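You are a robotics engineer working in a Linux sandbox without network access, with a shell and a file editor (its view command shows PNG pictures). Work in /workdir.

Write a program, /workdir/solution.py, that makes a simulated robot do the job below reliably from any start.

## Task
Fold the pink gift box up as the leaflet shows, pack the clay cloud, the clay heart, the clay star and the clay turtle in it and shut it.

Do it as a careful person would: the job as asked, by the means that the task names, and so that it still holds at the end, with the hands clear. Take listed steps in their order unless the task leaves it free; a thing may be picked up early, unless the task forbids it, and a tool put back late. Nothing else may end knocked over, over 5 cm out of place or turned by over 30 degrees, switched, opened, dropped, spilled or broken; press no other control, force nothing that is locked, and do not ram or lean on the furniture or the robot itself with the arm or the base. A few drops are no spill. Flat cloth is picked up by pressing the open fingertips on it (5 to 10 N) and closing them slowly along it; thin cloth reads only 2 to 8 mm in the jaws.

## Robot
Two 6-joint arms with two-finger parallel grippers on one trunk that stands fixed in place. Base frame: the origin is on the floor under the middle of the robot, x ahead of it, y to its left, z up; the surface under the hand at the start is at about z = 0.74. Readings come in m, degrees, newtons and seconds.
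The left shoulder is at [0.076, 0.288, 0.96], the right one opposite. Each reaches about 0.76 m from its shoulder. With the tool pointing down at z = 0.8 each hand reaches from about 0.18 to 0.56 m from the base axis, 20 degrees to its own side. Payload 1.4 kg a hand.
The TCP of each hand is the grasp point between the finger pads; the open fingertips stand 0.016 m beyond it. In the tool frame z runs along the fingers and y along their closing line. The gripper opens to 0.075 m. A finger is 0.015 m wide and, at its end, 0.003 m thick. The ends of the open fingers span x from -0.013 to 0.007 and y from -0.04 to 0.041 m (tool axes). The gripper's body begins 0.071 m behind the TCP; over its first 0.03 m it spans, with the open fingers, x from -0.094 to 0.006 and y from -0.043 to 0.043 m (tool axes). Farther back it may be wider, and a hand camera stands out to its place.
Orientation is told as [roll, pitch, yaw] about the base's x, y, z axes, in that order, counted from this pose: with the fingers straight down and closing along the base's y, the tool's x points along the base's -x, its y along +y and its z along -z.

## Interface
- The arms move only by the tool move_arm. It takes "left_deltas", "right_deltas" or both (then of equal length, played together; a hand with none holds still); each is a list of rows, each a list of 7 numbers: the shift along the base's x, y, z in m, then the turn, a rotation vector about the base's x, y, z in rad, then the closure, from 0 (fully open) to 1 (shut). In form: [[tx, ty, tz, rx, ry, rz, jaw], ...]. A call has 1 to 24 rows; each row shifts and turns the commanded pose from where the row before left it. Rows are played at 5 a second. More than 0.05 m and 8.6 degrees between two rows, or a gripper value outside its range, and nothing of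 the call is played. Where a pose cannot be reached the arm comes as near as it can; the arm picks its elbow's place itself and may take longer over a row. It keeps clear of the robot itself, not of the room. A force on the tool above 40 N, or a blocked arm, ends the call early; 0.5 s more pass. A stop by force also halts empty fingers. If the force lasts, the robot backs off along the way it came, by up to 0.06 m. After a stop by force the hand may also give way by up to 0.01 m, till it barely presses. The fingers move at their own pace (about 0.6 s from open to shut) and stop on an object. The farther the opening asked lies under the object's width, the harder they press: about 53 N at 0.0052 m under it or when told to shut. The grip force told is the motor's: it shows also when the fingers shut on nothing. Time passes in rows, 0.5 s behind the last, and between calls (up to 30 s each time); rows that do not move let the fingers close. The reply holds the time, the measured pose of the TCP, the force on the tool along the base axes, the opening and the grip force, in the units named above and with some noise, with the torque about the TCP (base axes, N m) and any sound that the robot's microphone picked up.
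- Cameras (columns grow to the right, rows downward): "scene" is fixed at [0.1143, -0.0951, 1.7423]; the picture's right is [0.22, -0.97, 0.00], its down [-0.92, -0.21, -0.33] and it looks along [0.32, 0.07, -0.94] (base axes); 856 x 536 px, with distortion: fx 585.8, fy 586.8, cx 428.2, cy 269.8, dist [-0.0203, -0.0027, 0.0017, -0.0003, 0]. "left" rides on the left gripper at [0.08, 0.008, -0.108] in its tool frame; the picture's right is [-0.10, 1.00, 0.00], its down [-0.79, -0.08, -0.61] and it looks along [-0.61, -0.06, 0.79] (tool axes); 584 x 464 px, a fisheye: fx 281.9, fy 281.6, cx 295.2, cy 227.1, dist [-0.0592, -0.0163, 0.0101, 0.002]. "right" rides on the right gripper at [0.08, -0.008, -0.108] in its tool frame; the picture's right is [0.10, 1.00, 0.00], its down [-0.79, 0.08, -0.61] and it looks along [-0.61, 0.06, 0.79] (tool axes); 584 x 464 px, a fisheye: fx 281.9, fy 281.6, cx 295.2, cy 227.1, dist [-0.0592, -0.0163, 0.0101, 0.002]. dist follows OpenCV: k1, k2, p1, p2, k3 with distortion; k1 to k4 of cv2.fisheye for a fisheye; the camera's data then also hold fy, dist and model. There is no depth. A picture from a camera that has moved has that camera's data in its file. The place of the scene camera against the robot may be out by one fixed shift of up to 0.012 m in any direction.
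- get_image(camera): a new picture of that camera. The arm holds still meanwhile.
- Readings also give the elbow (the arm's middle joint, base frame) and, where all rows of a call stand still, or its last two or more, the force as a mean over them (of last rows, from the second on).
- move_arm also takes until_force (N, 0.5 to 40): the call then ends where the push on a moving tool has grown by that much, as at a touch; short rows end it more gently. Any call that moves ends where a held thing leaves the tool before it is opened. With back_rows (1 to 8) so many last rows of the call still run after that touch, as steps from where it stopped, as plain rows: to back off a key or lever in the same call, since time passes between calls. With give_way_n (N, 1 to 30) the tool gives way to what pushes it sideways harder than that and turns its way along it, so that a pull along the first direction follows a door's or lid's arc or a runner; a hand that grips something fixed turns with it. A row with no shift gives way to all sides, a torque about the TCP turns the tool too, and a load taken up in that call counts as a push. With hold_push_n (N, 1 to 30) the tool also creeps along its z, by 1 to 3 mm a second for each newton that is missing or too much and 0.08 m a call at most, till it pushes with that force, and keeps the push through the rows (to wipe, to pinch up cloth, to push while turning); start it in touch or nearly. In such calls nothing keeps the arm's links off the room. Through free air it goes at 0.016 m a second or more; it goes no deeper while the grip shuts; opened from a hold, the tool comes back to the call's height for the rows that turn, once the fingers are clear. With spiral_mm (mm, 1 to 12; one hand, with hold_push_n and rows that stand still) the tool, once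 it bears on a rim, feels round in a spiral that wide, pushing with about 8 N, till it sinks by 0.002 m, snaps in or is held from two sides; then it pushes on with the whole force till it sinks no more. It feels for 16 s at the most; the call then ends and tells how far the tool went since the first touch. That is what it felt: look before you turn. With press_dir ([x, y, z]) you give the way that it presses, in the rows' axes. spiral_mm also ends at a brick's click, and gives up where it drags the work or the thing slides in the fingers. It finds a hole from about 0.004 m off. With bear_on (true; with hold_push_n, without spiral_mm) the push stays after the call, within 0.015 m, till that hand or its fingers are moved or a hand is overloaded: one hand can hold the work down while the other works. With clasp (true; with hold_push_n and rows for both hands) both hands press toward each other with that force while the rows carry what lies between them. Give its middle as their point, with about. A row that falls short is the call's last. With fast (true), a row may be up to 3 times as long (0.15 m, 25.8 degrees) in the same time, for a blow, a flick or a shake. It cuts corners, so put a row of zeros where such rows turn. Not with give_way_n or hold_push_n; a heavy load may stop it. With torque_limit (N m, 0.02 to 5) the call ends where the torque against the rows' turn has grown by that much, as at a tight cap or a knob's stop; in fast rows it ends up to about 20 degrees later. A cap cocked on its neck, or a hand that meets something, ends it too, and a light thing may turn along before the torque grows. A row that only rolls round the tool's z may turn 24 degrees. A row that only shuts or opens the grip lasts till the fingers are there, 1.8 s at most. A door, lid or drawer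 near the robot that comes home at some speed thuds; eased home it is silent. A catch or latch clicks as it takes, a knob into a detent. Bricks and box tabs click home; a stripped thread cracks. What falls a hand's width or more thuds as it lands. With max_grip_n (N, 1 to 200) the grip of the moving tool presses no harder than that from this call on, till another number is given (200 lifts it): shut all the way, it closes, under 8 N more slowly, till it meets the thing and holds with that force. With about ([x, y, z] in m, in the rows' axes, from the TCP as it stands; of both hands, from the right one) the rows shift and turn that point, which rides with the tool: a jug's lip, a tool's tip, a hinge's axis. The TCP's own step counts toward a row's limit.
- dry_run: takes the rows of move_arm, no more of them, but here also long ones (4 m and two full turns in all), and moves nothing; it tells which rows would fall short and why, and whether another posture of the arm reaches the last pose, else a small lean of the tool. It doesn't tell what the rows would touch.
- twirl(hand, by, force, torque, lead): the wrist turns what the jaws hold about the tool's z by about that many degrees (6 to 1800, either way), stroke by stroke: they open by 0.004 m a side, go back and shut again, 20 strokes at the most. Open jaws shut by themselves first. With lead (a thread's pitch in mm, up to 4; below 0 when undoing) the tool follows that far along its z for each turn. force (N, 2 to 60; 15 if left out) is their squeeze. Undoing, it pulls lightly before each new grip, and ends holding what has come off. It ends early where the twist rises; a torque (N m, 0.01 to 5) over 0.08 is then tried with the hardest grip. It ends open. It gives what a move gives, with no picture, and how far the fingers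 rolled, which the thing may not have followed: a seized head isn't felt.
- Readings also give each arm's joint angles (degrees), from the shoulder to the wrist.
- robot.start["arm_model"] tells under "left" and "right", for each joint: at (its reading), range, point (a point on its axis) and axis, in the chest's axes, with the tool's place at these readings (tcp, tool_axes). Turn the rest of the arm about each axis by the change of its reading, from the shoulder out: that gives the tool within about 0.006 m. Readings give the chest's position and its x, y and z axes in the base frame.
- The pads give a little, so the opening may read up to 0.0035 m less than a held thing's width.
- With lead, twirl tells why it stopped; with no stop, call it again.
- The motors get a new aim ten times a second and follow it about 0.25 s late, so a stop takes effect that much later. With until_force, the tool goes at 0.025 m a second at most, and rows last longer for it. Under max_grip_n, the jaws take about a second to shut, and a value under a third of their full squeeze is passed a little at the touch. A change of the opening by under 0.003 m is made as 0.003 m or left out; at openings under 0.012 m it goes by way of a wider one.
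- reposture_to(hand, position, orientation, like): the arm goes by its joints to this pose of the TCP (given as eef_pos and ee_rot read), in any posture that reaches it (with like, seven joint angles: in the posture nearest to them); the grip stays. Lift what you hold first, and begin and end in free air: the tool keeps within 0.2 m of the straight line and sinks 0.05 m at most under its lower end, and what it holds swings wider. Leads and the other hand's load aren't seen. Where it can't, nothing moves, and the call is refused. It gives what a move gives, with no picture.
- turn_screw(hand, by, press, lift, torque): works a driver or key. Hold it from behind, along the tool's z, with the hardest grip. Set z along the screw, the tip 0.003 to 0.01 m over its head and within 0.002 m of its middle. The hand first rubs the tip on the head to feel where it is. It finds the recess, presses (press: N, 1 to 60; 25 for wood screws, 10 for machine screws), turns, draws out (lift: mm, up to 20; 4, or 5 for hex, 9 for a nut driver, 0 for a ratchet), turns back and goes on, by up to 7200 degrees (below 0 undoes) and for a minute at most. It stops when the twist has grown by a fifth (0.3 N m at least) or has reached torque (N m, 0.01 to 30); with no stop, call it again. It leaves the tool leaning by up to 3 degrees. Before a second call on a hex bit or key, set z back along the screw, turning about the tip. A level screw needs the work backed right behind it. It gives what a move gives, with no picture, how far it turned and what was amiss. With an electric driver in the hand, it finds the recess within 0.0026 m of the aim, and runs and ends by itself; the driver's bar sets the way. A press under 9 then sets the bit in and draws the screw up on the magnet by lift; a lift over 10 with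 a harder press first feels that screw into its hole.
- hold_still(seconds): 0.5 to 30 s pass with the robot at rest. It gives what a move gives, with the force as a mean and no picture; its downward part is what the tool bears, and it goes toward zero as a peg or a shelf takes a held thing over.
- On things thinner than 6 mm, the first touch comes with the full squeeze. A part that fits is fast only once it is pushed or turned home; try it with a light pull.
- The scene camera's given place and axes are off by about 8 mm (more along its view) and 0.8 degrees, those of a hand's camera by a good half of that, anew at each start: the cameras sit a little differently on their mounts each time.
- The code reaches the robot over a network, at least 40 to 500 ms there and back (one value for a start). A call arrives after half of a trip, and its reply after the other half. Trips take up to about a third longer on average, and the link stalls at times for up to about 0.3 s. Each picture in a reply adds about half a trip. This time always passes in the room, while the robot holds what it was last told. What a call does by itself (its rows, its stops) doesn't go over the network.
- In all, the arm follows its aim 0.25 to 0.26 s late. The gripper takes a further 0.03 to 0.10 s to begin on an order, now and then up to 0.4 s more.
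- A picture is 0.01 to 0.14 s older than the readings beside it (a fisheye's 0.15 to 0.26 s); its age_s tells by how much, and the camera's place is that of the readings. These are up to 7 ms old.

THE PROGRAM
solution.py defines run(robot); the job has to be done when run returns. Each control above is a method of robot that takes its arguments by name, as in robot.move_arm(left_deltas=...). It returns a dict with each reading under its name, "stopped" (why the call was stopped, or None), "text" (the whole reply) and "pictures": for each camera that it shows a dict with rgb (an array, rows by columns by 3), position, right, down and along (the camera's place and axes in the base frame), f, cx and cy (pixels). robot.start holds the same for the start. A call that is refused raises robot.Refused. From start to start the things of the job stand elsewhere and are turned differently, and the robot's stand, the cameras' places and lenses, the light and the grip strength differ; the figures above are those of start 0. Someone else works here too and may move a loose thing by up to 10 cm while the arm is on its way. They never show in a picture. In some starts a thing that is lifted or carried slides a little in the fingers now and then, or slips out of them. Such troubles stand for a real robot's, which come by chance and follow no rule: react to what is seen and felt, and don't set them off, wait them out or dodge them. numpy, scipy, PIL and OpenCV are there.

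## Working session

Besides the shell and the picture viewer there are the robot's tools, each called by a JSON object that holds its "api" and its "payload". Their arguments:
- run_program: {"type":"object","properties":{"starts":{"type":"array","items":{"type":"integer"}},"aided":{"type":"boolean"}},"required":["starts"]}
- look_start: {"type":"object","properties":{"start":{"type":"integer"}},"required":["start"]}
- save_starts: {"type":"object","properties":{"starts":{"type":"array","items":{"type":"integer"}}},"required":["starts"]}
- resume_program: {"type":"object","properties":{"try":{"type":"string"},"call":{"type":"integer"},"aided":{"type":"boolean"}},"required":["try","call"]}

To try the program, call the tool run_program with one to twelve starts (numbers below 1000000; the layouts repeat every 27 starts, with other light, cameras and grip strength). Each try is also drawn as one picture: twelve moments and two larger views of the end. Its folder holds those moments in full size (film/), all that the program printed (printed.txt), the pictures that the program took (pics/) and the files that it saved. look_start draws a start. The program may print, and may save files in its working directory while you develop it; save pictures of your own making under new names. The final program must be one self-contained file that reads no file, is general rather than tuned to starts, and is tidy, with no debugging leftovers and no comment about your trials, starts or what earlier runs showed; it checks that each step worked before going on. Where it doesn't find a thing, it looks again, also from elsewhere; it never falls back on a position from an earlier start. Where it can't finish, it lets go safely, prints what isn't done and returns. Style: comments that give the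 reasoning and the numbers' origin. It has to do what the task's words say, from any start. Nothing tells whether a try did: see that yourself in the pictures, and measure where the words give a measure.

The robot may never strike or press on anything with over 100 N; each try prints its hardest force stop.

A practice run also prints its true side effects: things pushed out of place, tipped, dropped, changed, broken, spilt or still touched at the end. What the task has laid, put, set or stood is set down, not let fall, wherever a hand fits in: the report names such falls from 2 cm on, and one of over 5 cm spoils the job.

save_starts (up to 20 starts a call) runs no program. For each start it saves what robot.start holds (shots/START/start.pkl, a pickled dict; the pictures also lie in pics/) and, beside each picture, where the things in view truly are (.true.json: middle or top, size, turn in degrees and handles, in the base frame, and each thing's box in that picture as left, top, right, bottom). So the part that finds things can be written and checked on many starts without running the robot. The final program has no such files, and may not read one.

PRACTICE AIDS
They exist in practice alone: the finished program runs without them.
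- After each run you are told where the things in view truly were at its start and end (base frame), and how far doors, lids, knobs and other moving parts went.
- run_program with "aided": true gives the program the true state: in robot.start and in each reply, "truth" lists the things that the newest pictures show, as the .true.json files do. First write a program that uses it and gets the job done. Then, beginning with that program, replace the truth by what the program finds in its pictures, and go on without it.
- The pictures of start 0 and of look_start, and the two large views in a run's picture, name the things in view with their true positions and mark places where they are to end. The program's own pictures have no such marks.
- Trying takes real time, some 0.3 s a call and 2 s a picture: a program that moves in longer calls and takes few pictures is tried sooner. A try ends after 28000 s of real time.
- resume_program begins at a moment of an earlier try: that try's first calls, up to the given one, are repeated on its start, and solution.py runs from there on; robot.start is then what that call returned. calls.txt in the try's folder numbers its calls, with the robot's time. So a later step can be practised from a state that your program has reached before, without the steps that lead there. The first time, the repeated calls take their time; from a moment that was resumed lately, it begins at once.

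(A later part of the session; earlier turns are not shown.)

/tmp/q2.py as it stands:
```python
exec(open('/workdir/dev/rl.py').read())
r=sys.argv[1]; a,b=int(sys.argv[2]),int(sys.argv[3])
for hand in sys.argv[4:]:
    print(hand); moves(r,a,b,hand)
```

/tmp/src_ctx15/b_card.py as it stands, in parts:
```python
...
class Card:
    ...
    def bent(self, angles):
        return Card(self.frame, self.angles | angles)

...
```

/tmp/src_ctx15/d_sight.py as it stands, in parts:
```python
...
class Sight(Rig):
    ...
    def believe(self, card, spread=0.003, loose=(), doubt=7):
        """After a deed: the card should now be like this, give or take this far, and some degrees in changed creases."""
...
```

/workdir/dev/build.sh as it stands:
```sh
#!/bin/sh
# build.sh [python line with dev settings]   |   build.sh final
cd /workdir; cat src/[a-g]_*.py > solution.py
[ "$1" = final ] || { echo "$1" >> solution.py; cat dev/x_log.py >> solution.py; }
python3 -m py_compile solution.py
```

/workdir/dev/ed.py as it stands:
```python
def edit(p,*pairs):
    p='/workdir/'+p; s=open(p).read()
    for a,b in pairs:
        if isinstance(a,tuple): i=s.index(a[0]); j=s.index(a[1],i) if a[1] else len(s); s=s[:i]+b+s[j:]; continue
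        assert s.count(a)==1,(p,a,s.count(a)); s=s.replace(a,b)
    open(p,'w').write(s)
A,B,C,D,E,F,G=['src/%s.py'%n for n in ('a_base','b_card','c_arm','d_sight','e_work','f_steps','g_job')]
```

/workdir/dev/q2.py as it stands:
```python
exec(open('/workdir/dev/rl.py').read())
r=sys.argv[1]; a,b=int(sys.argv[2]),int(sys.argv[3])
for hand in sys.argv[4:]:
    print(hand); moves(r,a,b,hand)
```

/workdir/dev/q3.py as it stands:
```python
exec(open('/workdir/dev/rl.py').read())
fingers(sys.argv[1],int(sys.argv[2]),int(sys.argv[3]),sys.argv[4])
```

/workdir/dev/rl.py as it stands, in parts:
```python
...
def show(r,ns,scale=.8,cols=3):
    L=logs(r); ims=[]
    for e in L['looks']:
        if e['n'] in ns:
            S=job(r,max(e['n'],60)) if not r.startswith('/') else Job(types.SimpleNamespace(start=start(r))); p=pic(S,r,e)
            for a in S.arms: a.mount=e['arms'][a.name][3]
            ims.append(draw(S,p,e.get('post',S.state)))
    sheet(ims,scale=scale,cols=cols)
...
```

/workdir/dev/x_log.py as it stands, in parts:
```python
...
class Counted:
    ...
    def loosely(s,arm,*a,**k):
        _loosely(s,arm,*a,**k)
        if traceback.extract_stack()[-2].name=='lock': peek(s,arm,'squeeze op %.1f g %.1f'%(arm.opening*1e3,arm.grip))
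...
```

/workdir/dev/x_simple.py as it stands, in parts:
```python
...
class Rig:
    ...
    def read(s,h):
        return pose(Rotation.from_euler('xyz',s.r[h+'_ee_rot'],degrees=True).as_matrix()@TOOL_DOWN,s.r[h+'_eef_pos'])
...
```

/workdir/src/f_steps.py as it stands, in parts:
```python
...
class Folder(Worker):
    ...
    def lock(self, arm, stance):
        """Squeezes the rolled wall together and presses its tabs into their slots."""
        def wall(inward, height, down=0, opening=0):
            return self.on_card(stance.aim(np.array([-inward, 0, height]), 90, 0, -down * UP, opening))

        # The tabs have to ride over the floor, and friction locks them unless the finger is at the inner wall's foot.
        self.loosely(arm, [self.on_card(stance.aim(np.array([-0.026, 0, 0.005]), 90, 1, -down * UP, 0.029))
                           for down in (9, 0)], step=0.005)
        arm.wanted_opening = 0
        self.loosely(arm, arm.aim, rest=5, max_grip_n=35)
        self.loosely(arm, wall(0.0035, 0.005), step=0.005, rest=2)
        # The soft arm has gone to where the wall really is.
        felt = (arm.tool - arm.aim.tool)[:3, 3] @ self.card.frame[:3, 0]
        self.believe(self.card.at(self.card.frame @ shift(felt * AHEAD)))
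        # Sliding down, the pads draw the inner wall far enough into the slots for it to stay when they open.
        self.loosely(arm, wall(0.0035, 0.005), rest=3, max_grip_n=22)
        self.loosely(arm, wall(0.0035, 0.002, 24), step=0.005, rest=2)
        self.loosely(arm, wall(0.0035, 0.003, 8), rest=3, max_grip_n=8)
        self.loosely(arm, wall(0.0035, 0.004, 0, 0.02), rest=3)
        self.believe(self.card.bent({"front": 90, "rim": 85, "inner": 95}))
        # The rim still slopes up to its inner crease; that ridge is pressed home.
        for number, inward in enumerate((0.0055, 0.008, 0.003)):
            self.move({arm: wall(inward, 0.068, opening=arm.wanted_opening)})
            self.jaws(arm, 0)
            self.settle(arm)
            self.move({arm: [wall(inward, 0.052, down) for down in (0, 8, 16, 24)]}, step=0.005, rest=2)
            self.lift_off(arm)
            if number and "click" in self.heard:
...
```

```bash
cd /workdir; python dev/q3.py 056_start5 438 474 left | grep -v settle; ls runs/056_start5/ runs/055_start5; tail -45 runs/056_start5/calls.txt | cut -c1-200 | head -22
```

```text
438 loosely (-80, 2, 5) (-52, 2, 5) aim (-85, 2, 6) (-56, 2, 6) F [0. 0. 0.] [1.8 1.1 2. ] op 27.8 g 1.8
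440 loosely (-78, 2, 5) (-69, 2, 5) aim (-70, 2, 6) (-70, 2, 6) F [0. 0. 0.] [ 0.1 -0.6  0.3] op 8.6 g 33.3
442 loosely (-79, 4, 5) (-71, 4, 5) aim (-78, 2, 6) (-78, 2, 6) F [0. 0. 0.] [-6.5 -0.9 -0.6] op 8.6 g 32.8
444 loosely (-79, 3, 5) (-71, 3, 5) aim (-75, 2, 6) (-75, 2, 6) F [0. 0. 0.] [3.3 1.  0.9] op 8.6 g 33.0
446 loosely (-82, 2, 1) (-74, 2, 1) aim (-75, 2, 3) (-75, 2, 3) F [  0.   0. -24.] [ -0.6  -0.3 -24.3] op 8.6 g 33.0
448 loosely (-80, 4, 4) (-71, 4, 4) aim (-75, 2, 4) (-75, 2, 4) F [ 0.  0. -8.] [ 0.8  1.2 -4.6] op 8.6 g 32.9
450 loosely (-87, 2, 6) (-66, 3, 6) aim (-85, 2, 5) (-65, 2, 5) F [0. 0. 0.] [-1.2  0.6  1. ] op 20.3 g 0.1
452 lock (-86, 2, 64) (-65, 2, 64) aim (-83, 2, 69) (-63, 2, 69) F [0. 0. 0.] [1.9 0.2 1.9] op 20.3 g 0.0
453 jaws (-75, 1, 67) (-75, 1, 67) aim (-73, 2, 69) (-73, 2, 69) F [0. 0. 0.] [-1.4 -0.3  1.7] op 0.0 g 21.7
456 lock (-73, 2, 52) (-73, 2, 52) aim (-73, 2, 53) (-73, 2, 53) F [  0.   0. -24.] [  2.5   0.1 -24.1] op 0.0 g 21.8
458 lift_off (-72, 1, 80) (-72, 1, 80) aim (-73, 2, 78) (-73, 2, 78) F [0. 0. 0.] [ 1.8 -0.1  1.7] op 0.0 g 21.6
459 lock (-64, 2, 79) (-64, 2, 79) aim (-71, 2, 69) (-71, 2, 69) F [0. 0. 0.] [ 4.4  1.7 -1. ] op 0.0 g 21.7
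460 jaws (-64, 2, 79) (-64, 2, 79) aim (-71, 2, 69) (-71, 2, 69) F [0. 0. 0.] [ 0.6  0.9 -0.7] op 0.0 g 21.8
464 lock (-77, 1, 51) (-77, 1, 51) aim (-71, 2, 53) (-71, 2, 53) F [  0.   0. -24.] [  1.6   0.5 -27.1] op 0.0 g 21.6
466 lift_off (-75, 1, 69) (-75, 1, 69) aim (-71, 2, 78) (-71, 2, 78) F [0. 0. 0.] [1.6 0.5 1.9] op 0.0 g 21.8
467 lock (-78, 0, 60) (-78, 0, 60) aim (-76, 2, 69) (-76, 2, 69) F [0. 0. 0.] [-7.  -1.9  0.8] op 0.0 g 21.8
468 jaws (-79, 0, 60) (-79, 0, 60) aim (-76, 2, 69) (-76, 2, 69) F [0. 0. 0.] [-4.5 -2.3  0.4] op 0.0 g 20.8
472 lock (-80, 2, 50) (-80, 2, 50) aim (-76, 2, 53) (-76, 2, 53) F [  0.   0. -24.] [ -1.4  -0.4 -23.8] op 0.0 g 21.9
474 lift_off (-76, 3, 81) (-76, 3, 81) aim (-76, 2, 78) (-76, 2, 78) F [0. 0. 0.] [-4.3 -2.2  1.6] op 0.0 g 21.6
runs/055_start5:
calls.txt
film
film.png
job378.pkl
job437.pkl
job464.pkl
log.pkl
log.txt
pics
printed.txt
solution.py

runs/056_start5/:
calls.txt
film
film.png
job437.pkl
job490.pkl
log.pkl
log.txt
pics
printed.txt
solution.py
446 811.9 s move_arm
447 812.0 s get_image
448 814.0 s move_arm
449 814.1 s get_image
450 815.8 s move_arm
451 816.0 s get_image
452 817.9 s move_arm
453 820.4 s move_arm
454 821.5 s move_arm
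455 822.6 s move_arm
456 825.6 s move_arm
457 825.8 s get_image
458 828.0 s move_arm
459 828.8 s move_arm
460 830.3 s move_arm
461 831.4 s move_arm
462 832.4 s move_arm
463 833.5 s move_arm
464 836.5 s move_arm
465 836.7 s get_image
466 838.9 s move_arm
467 839.8 s move_arm
```

```bash
cd /workdir; cat > /tmp/e.py <<'E'
exec(open('/workdir/dev/ed.py').read())
edit(F,(('        # Sliding down, the pads draw','        self.believe(self.card.bent({"front": 90, "rim": 85'),'''        # Sliding down with a light grip, the pads draw the tabs far enough into the slots to stay when they open.
        thickness = arm.opening
        for _ in range(2):
            self.loosely(arm, wall(0.0035, 0.005, 0, thickness + 0.003), rest=2)
            self.loosely(arm, wall(0.0035, 0.016, 0, thickness + 0.003), rest=1)
            self.loosely(arm, wall(0.0035, 0.016, 0, thickness - 0.001), rest=3)
            self.loosely(arm, wall(0.0035, 0.003, 22, thickness - 0.001), step=0.005, rest=1)
            self.loosely(arm, wall(0.0035, 0.003, 5, thickness - 0.001))
        self.loosely(arm, wall(0.0035, 0.004, 0, 0.02), rest=3)
'''),('rest=5, max_grip_n=35','rest=5, max_grip_n=40'))
E
python /tmp/e.py; dev/build.sh "GUARD=True; PEEK=True; STEERPEEK=True; RESUME=[('055_start5',437)]; STOP=lambda s,r,name: len(TROUBLES)>=1"
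```

```text
(no output)
```

{"api": "resume_program", "payload": {"try": "055_start5", "call": 437, "aided": true}}

```text
start 5: the program ran to its end; ended at 1094 s after 170 calls; force stops 0; side effects: none; picture: runs/057_start5/film.png
truly, at the start (base frame, m): pink gift box middle [0.371, 0.045, 0.741], turned -103.0 degrees; clay cloud middle [0.484, 0.327, 0.749], turned 79.0 degrees; pink gift box inside top [0.373, 0.045, 0.743], turned -103.0 degrees; clay heart middle [0.391, 0.229, 0.749], turned -161.0 degrees; clay star middle [0.471, -0.209, 0.749], turned 44.0 degrees; clay turtle middle [0.549, -0.179, 0.749], turned 47.0 degrees; pink gift box right side middle [0.347, -0.054, 0.741], turned to -0.0 degrees (shut 90.0, open 0.0); pink gift box left side middle [0.394, 0.144, 0.741], turned to -0.0 degrees (shut 90.0, open 0.0); pink gift box left front ear middle [0.29, 0.169, 0.741], turned to -0.0 degrees (shut 90.0, open 0.0); pink gift box right front ear middle [0.243, -0.029, 0.741], turned to -0.0 degrees (shut 90.0, open 0.0); pink gift box right back ear middle [0.451, -0.079, 0.741], turned to 0.0 degrees (shut 90.0, open 0.0); pink gift box front wall middle [0.267, 0.07, 0.741], turned to -0.0 degrees (shut 90.0, open 0.0); pink gift box wall top middle [0.238, 0.076, 0.741], turned to -0.0 degrees (shut 90.0, open 0.0); pink gift box left back ear middle [0.498, 0.12, 0.741], turned to 0.0 degrees (shut 90.0, open 0.0); pink gift box inner wall middle [0.211, 0.083, 0.741], turned to 0.0 degrees (shut 90.0, open 0.0); pink gift box back wall middle [0.475, 0.02, 0.741], turned to -0.0 degrees (shut 90.0, open 0.0)
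truly, at the end (base frame, m): pink gift box middle [0.477, -0.049, 0.741], turned 2.0 degrees; clay cloud middle [0.484, 0.327, 0.749], turned 79.0 degrees; pink gift box inside top [0.477, -0.047, 0.743], turned 2.0 degrees; clay heart middle [0.26, 0.414, 0.749], turned -84.0 degrees; clay star middle [0.417, 0.413, 0.749], turned -78.0 degrees; clay turtle middle [0.342, 0.403, 0.749], turned 30.0 degrees; pink gift box left lid wing middle [0.395, 0.157, 0.78], turned to 84.1 degrees (shut 90.0, open 0.0); pink gift box lid flap middle [0.466, 0.232, 0.791], turned to 90.5 degrees (shut 90.0, open 0.0); pink gift box lid middle [0.469, 0.159, 0.76], turned to -0.9 degrees (shut 90.0, open 0.0); pink gift box wall top middle [0.48, -0.127, 0.792], turned to 92.9 degrees (shut 90.0, open 0.0); pink gift box front wall middle [0.48, -0.13, 0.767], turned to 89.5 degrees (shut 90.0, open 0.0); pink gift box inner wall middle [0.48, -0.123, 0.767], turned to 86.2 degrees (shut 90.0, open 0.0); pink gift box left side middle [0.401, -0.052, 0.767], turned to 91.5 degrees (shut 90.0, open 0.0); pink gift box right lid wing middle [0.543, 0.163, 0.78], turned to 84.4 degrees (shut 90.0, open 0.0); pink gift box left back ear middle [0.427, 0.028, 0.766], turned to 89.3 degrees (shut 90.0, open 0.0); pink gift box back wall middle [0.473, 0.058, 0.745], turned to 8.7 degrees (shut 90.0, open 0.0)
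truly, parts that move: pink gift box right side turns from 90 (shut) to 0 (open) degrees: -0 at the start, -0 to 90.8 on the way, 89.8 at the end; pink gift box left side turns from 90 (shut) to 0 (open) degrees: -0 at the start, -0 to 91.5 on the way, 91.5 at the end; pink gift box left front ear turns from 90 (shut) to 0 (open) degrees: -0 at the start, -0 to 89.6 on the way, 89.6 at the end; pink gift box right front ear turns from 90 (shut) to 0 (open) degrees: -0 at the start, -0 to 90.1 on the way, 89.6 at the end; pink gift box right back ear turns from 90 (shut) to 0 (open) degrees: 0 at the start, 0 to 89.5 on the way, 89.4 at the end; pink gift box front wall turns from 90 (shut) to 0 (open) degrees: -0 at the start, -0 to 90.3 on the way, 89.5 at the end; pink gift box wall top turns from 90 (shut) to 0 (open) degrees: -0 at the start, -0 to 97.6 on the way, 92.9 at the end; pink gift box left back ear turns from 90 (shut) to 0 (open) degrees: 0 at the start, 0 to 89.5 on the way, 89.3 at the end
Trouble in bending the flap: the card does not look as it should
DEV STOP before raising the back
```

```bash
cd /workdir; cat runs/057_start5/log.txt | sed 's/back=4 //; s/lbe=90 //; s/rbe=90 //; s/lfe=90 //; s/rfe=90 //'; python dev/q3.py 057_start5 442 466 left
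```

```text
resumed ('055_start5', 437)
MID 437
   peek 439 squeeze op 28.0 g 2.5 [2 2 0] tilt 0 front=89 inner=61 ls=91 rs=91 rim=97
   peek 441 squeeze op 8.5 g 38.0 [2 2 1] tilt 0 front=90 inner=110 ls=91 rs=89 rim=70
   peek 443 squeeze op 8.6 g 38.0 [2 2 0] tilt 0 front=90 inner=112 ls=91 rs=89 rim=68
   peek 445 squeeze op 11.5 g 0.1 [ 4 -1  0] tilt 0 front=90 inner=109 ls=91 rs=89 rim=70
   peek 447 squeeze op 11.5 g 0.0 [ 4 -1  0] tilt 0 front=90 inner=109 ls=91 rs=89 rim=70
   peek 449 squeeze op 9.1 g 9.5 [ 4 -1  0] tilt 0 front=90 inner=110 ls=91 rs=89 rim=70
   !! 450 {'heard': 'click, click'}
   peek 451 squeeze op 9.4 g 15.0 [ 4 -1  0] tilt 0 front=90 inner=100 ls=91 rs=89 rim=81
   peek 453 squeeze op 9.1 g 13.4 [ 4 -1  0] tilt 0 front=90 inner=100 ls=91 rs=89 rim=81
   peek 455 squeeze op 12.2 g 0.0 [ 4 -1  0] tilt 0 front=90 inner=98 ls=91 rs=89 rim=81
   peek 457 squeeze op 12.2 g 0.0 [ 4 -1  0] tilt 0 front=90 inner=98 ls=91 rs=89 rim=81
   peek 459 squeeze op 8.8 g 31.9 [ 4 -1  0] tilt 0 front=90 inner=99 ls=91 rs=89 rim=81
   peek 461 squeeze op 8.8 g 32.4 [ 4 -1  0] tilt 0 front=90 inner=99 ls=91 rs=89 rim=81
   peek 463 squeeze op 8.8 g 32.0 [ 4 -1  0] tilt 0 front=90 inner=99 ls=91 rs=89 rim=81
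   peek 465 squeeze op 19.8 g 0.1 [ 4 -1  0] tilt 0 front=90 inner=98 ls=91 rs=89 rim=81
   peek 472 off [ 4 -1  0] tilt 0 front=90 inner=88 lbe=89 ls=91 rs=89 rim=92
   peek 480 off [ 4 -1  0] tilt 0 front=90 inner=86 lbe=89 ls=91 rs=90 rim=94
   peek 482 off [ 4 -1  0] tilt 0 front=90 inner=86 lbe=89 ls=91 rs=90 rim=93
  state [  0.458  -0.047 -55.757] front=90 rim=85 inner=95 ls=89 lfe=89 rs=89 rfe=89 rbe=91
STEP 483 t=853 raising the back
   plan flap right [  0.46  -0.05 -65.76] score 0.79 ('front', 0.15) 2.9s
   look 488 l ok 162/6 [ 2  0 -1] rim=93-8 inner=86+9
   peek 490 clamp [ 2  0 -1] tilt 0 front=90 inner=86 lbe=89 ls=91 rs=90 rim=93
   look 496 r ok 66/0 [ 5 -2  0] tilt 2 rim=95-10 inner=86+10
   peek 499 clamp [ 6 -5  0] tilt 14 front=90 inner=86 lbe=89 ls=91 rs=90 rim=95
   peek 504 dwell [ 6 -4  1] tilt 0 front=90 inner=86 lbe=89 ls=91 lid=11 rs=90 rim=95
   look 510 r ok 65/0 [ 5 -3  0] rim=95-10 inner=86+9
  state [  0.457  -0.046 -66.107] front=87 rim=85 inner=95 back=36 ls=92 lfe=89 rs=89 rfe=89 rbe=91
STEP 510 t=904 bending the left wing
   plan left wing right [   0.44    0.05 -126.11] score 0.82 ('front', 0) 7.4s
   look 517 r ok 134/1 [2 1 0] rim=95-11 inner=86+9
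   peek 519 clamp [2 1 0] tilt 0 front=90 inner=86 lbe=89 ls=91 rs=90 rim=95
   peek 524 dwell [3 0 0] tilt 0 front=90 inner=86 ls=91 lw=143 rs=90 rim=95
   look 530 r ok 152/12 [3 4 0] rim=95-10 inner=86+9
  state [   0.437    0.061 -126.997] front=87 rim=85 inner=95 back=34 ls=91 lfe=89 lw=85 rs=91 rfe=88 rbe=91
STEP 530 t=948 bending the right wing
   plan right wing left [  0.52   0.06 153.  ] score 0.65 ('front', 0.15) 6.6s
   look 538 r ok 110/3 [2 2 1] rim=94-10 inner=86+9
   peek 540 clamp [2 2 1] tilt 0 back=35 front=90 inner=86 lbe=89 ls=91 lw=84 rbe=89 rs=90 rim=94
   look 548 r ok 196/5 [ 5 -1  0] lfe=90-4 rim=94-10 inner=86+9
   peek 552 clamp [ 5 -1  0] tilt 0 front=90 inner=86 lbe=89 ls=92 rbe=89 rs=90 rim=94
   look 557 l BAD 130/40 x4 [1 1 0] tilt 2 lfe=90-4 inner=86+9 rim=95-11
   GUARD
   refit 135/28
   peek 559 clamp [ 4 -2  1] tilt 2 front=90 inner=86 lbe=89 ls=92 rs=90 rim=95
   peek 564 dwell [ 1 -1  0] tilt 4 front=90 inner=86 ls=92 lw=84 rs=90 rw=143 rim=95
   look 570 l ok 182/18 [1 1 1] tilt 4 rw=84-4
  state [  0.52    0.057 153.814] front=90 rim=95 inner=86 back=34 ls=92 lbe=89 lw=82 rs=89 rfe=87 rw=81
STEP 570 t=1020 bending the flap
   plan flap left [ 0.48 -0.04 93.81] score 0.70 ('front', 0) 7.5s
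   look 577 l ok 112/10 [ 4  2 -1] tilt 4 
   peek 579 clamp [ 4  2 -1] tilt 4 front=90 inner=86 ls=92 lw=84 rs=90 rw=84 rim=95
   peek 584 dwell [4 3 0] tilt 4 flap=152 front=90 inner=86 ls=92 lw=84 rs=90 rw=84 rim=94
   look 590 l BAD 90/67 x4 [ 4  3 -1] tilt 4 
Trouble in bending the flap: the card does not look as it should
   at 590 [('<lambda>', 2114), ('lid_flap', 1826), ('crease', 1673), ('look', 936)]
   rebase 596 right [-3. -3. -7.] [0.  0.5 0. ]
   look 599 s BAD 24/32 x28 [3 6 0] 
   GUARD
   refit 10/41
   look 602 l BAD 151/56 x4 [0 0 0] back=9+24
   GUARD
   refit 182/6
   look 606 r ok 175/4 [4 1 0] 
  state [ 0.481 -0.048 92.073] front=89 rim=93 inner=86 back=8 flap=91 ls=91 lbe=89 lw=84 rs=90 rfe=85 rbe=89 rw=84
STEP 607 t=1094 raising the back
DEV STOP before raising the back
442 loosely (-79, 3, 6) (-71, 3, 6) aim (-78, 1, 6) (-78, 1, 6) F [0. 0. 0.] [-6.5 -1.6  0.5] op 8.6 g 38.0
444 loosely (-81, 3, 7) (-69, 3, 7) aim (-81, 2, 6) (-69, 2, 6) F [0. 0. 0.] [3.8 2.5 0.2] op 11.5 g 0.1
446 loosely (-80, 2, 13) (-69, 2, 13) aim (-81, 2, 17) (-69, 2, 17) F [0. 0. 0.] [-2.4 -0.7  1.9] op 11.5 g 0.0
448 loosely (-80, 2, 13) (-70, 2, 13) aim (-79, 2, 17) (-71, 2, 17) F [0. 0. 0.] [-0.4 -0.9  0.5] op 9.1 g 9.5
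450 loosely (-82, 3, 0) (-72, 3, 0) aim (-79, 2, 4) (-71, 2, 4) F [  0.   0. -22.] [ -0.3  -0.5 -22.6] op 9.4 g 15.0
452 loosely (-80, 3, 2) (-71, 3, 2) aim (-79, 2, 4) (-71, 2, 4) F [ 0.  0. -5.] [-2.4  0.2 -3.3] op 9.1 g 13.4
454 loosely (-81, 2, 4) (-69, 2, 4) aim (-81, 2, 6) (-69, 2, 6) F [0. 0. 0.] [-3.2 -1.2  1.1] op 12.2 g 0.0
456 loosely (-82, 1, 11) (-70, 1, 11) aim (-81, 2, 17) (-69, 2, 17) F [0. 0. 0.] [1.4 1.5 1.4] op 12.2 g 0.0
458 loosely (-80, 1, 11) (-71, 1, 11) aim (-79, 2, 17) (-71, 2, 17) F [0. 0. 0.] [1.9 0.3 0. ] op 8.8 g 31.9
460 loosely (-82, 0, 7) (-74, 0, 7) aim (-79, 2, 4) (-71, 2, 4) F [  0.   0. -22.] [  0.6   0.4 -25.3] op 8.8 g 32.4
462 loosely (-79, 1, 10) (-71, 1, 10) aim (-79, 2, 4) (-71, 2, 4) F [ 0.  0. -5.] [ 5.4  1.7 -5.9] op 8.8 g 32.0
464 loosely (-86, 1, 6) (-66, 1, 6) aim (-85, 2, 5) (-65, 2, 5) F [0. 0. 0.] [ 2.   1.  -0.3] op 19.8 g 0.1
466 lock (-85, 0, 65) (-65, 0, 65) aim (-83, 2, 69) (-63, 2, 69) F [0. 0. 0.] [ 0.7 -0.4  1.1] op 19.8 g 0.1
```

```bash
cd /workdir; cat > /tmp/v1.py <<'E'
exec(open('/workdir/dev/rl.py').read())
show('057_start5',[557,570,577,579,584,590],scale=.9)
E
python /tmp/v1.py; python dev/q2.py 057_start5 571 592 left right | cut -c1-170
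```

```text
left
572 park/travel tip [252. 322. 209.] off [ 2.  2. -1.] z [ 0.09  0.01 -1.  ] q [ -6. -13. 118.  70.  91.  -2.] F [0. 0. 0.] [-0.3, -0.6, -2.3] op 30.1 g 0.0
573 crease/bring tip [252. 323. 210.] off [ 2.  3. -0.] z [ 0.09  0.01 -1.  ] q [ -6. -13. 118.  70.  91.  -2.] F [0. 0. 0.] [0.6, -0.2, -0.9] op 30.1 g 0.1
574 crease/pinch_first tip [252. 323. 210.] off [ 2.  3. -0.] z [ 0.09  0.01 -1.  ] q [ -6. -13. 118.  70.  91.  -2.] F [0. 0. 0.] [0.7, -0.2, -1.8] op 30.1 g 0.0
575 hover/travel tip [437. 259. 151.] off [-0.  1. -0.] z [ 0.54 -0.62 -0.57] q [-15.  13. 125.  11.  43.  11.] F [0. 0. 0.] [0.1, -0.3, 1.7] op 45.0 g 0.0
576 g/wait tip [437. 259. 151.] off [-0.  1. -0.] z [ 0.54 -0.62 -0.57] q [-15.  13. 125.  11.  43.  11.] F [0. 0. 0.] [0.0, -0.3, 1.6] op 45.0 g 0.0
578 crease/pinch_first tip [467. 232. 127.] off [-1.  1.  1.] z [ 0.52 -0.64 -0.57] q [-10.  22. 121.   3.  44.  16.] F [0. 0. 0.] [-1.1, 0.4, 0.4] op 45.0 g 0.1
580 g/clamp tip [468. 230. 129.] off [-0.  1.  0.] z [ 0.52 -0.64 -0.57] q [-10.  22. 121.   2.  44.  17.] F [0. 0. 0.] [0.8, 1.3, 0.7] op 2.1 g 53.1
581 crease/follow tip [465. 225. 103.] off [-3.  7. 65.] z [ 0.48  0.11 -0.87] q [ 16.  20. 111.  22. 104.   8.] F [0. 0. 0.] [-1.9, 1.4, 1.0] op 2.1 g 54.1
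582 crease/follow tip [470. 215.  38.] off [ 1. -3. -1.] z [ 0.46  0.82 -0.33] q [ 36.  65.  75.  55. 160.  22.] F [0. 0. 0.] [-2.6, 3.2, 2.1] op 2.1 g 53.5
583 g/wait tip [470. 215.  39.] off [ 1. -3.  0.] z [ 0.46  0.82 -0.33] q [ 36.  66.  75.  55. 161.  22.] F [0. 0. 0.] [-1.7, 1.8, 1.6] op 2.1 g 52.8
585 crease/follow tip [471. 200. 131.] off [ 1.  4. -2.] z [ 0.48  0.51 -0.72] q [ 30.  33.  92.  43. 133.  12.] F [0. 0. 0.] [3.5, -1.9, -0.1] op 1.9 g 52.8
586 leave/open_and_leave tip [471. 201. 131.] off [ 1.  4. -2.] z [ 0.48  0.51 -0.72] q [ 30.  33.  92.  43. 133.  12.] F [0. 0. 0.] [3.0, -1.6, 0.4] op 1.9 g 52.9
587 open_and_leave/jaws tip [471. 200. 131.] off [ 1.  4. -2.] z [ 0.48  0.51 -0.72] q [ 30.  33.  92.  43. 133.  12.] F [0. 0. 0.] [2.4, -1.9, -0.1] op 30.1 g 0.1
588 leave/open_and_leave tip [447. 175. 164.] off [-1.  1. -1.] z [ 0.48  0.5  -0.72] q [ 35.  30.  88.  54. 134.  18.] F [0. 0. 0.] [-0.3, 1.1, -2.1] op 30.1 g 0.0
589 g/wait tip [447. 174. 164.] off [-1. -0. -1.] z [ 0.48  0.5  -0.72] q [ 35.  30.  88.  54. 134.  18.] F [0. 0. 0.] [-0.5, 0.8, -2.5] op 30.1 g 0.1
591 withdraw/withdraw tip [447. 173. 165.] off [ 0. -1.  0.] z [ 0.48  0.5  -0.72] q [ 35.  30.  88.  53. 134.  18.] F [0. 0. 0.] [1.6, -1.6, -0.9] op 30.1 g 0.1
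592 withdraw/withdraw tip [447. 173. 165.] off [ 0. -0.  0.] z [ 0.48  0.5  -0.72] q [ 35.  30.  88.  53. 134.  18.] F [0. 0. 0.] [3.1, -2.2, -0.6] op 30.1 g 0.1
right
572 park/travel tip [582.  -5.  23.] off [ 4. -3. -4.] z [ 0.25  0.62 -0.74] q [ 23.  65.  58.  26.  61. -29.] F [ 0.  0. -3.] [-3.6, -1.5, 4.6] op 8.6 g 53.2
573 crease/bring tip [ 456. -126.   23.] off [-2. -3. -4.] z [ 0.66  0.1  -0.74] q [ 27.  30. 128. -18. 102.  22.] F [0. 0. 0.] [2.5, 0.3, -1.2] op 8.6 g 53.4
574 crease/pinch_first tip [ 455. -127.   23.] off [-3. -4. -5.] z [ 0.66  0.1  -0.74] q [ 27.  30. 128. -18. 102.  22.] F [ 0.  0. -3.] [2.2, 0.3, 6.1] op 8.6 g 53.0
575 hover/travel tip [ 455. -127.   23.] off [-3. -4. -5.] z [ 0.66  0.1  -0.74] q [ 27.  30. 128. -18. 102.  22.] F [ 0.  0. -3.] [1.8, 0.7, 5.3] op 8.6 g 53.5
576 g/wait tip [ 455. -127.   23.] off [-3. -4. -5.] z [ 0.66  0.1  -0.74] q [ 27.  30. 128. -18. 102.  22.] F [ 0.  0. -3.] [1.2, 0.5, 4.2] op 8.6 g 53.2
578 crease/pinch_first tip [ 455. -127.   23.] off [-3. -4. -5.] z [ 0.66  0.09 -0.74] q [ 27.  30. 128. -18. 102.  22.] F [ 0.  0. -3.] [2.0, 0.8, 4.9] op 8.6 g 52.8
580 g/clamp tip [ 455. -127.   23.] off [-3. -4. -5.] z [ 0.66  0.09 -0.74] q [ 27.  30. 128. -18. 102.  22.] F [ 0.  0. -3.] [0.9, 0.0, 5.1] op 8.6 g 52.9
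581 crease/follow tip [ 455. -127.   23.] off [-3. -4. -5.] z [ 0.66  0.1  -0.74] q [ 27.  30. 128. -18. 102.  21.] F [ 0.  0. -3.] [1.6, 0.9, 4.5] op 8.6 g 53.1
582 crease/follow tip [ 455. -128.   23.] off [-3. -5. -5.] z [ 0.66  0.09 -0.74] q [ 27.  30. 128. -18. 102.  22.] F [ 0.  0. -3.] [0.7, 1.4, 4.4] op 8.6 g 53.0
583 g/wait tip [ 455. -128.   23.] off [-3. -5. -5.] z [ 0.66  0.09 -0.74] q [ 27.  30. 128. -18. 102.  22.] F [ 0.  0. -3.] [0.5, 1.2, 4.2] op 8.6 g 53.3
585 crease/follow tip [ 455. -127.   23.] off [-3. -5. -5.] z [ 0.66  0.09 -0.74] q [ 27.  30. 128. -18. 102.  22.] F [ 0.  0. -3.] [0.4, 0.2, 5.1] op 8.6 g 53.0
586 leave/open_and_leave tip [ 455. -127.   23.] off [-3. -5. -5.] z [ 0.66  0.09 -0.74] q [ 27.  30. 128. -18. 102.  22.] F [ 0.  0. -3.] [1.6, -0.3, 4.0] op 8.6 g 52.9
587 open_and_leave/jaws tip [ 455. -127.   23.] off [-3. -5. -5.] z [ 0.66  0.09 -0.74] q [ 27.  30. 128. -18. 102.  22.] F [ 0.  0. -3.] [0.9, -0.1, 4.9] op 8.6 g 53.0
588 leave/open_and_leave tip [ 455. -127.   23.] off [-3. -5. -5.] z [ 0.66  0.09 -0.74] q [ 27.  30. 128. -18. 102.  22.] F [ 0.  0. -3.] [1.0, 0.9, 4.7] op 8.6 g 52.7
589 g/wait tip [ 454. -127.   23.] off [-3. -5. -5.] z [ 0.66  0.09 -0.74] q [ 27.  30. 128. -18. 102.  22.] F [ 0.  0. -3.] [1.5, 0.5, 3.5] op 8.6 g 52.7
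591 withdraw/withdraw tip [ 454. -127.   23.] off [-3. -5. -5.] z [ 0.66  0.09 -0.74] q [ 27.  30. 128. -18. 102.  22.] F [ 0.  0. -3.] [0.7, 0.2, 5.0] op 8.6 g 53.3
592 withdraw/withdraw tip [ 456. -129.   24.] off [ 1. -2.  1.] z [ 0.67  0.09 -0.73] q [ 26.  30. 129. -19. 102.  22.] F [0. 0. 0.] [3.0, 1.4, 0.7] op 8.6 g 53.0
```

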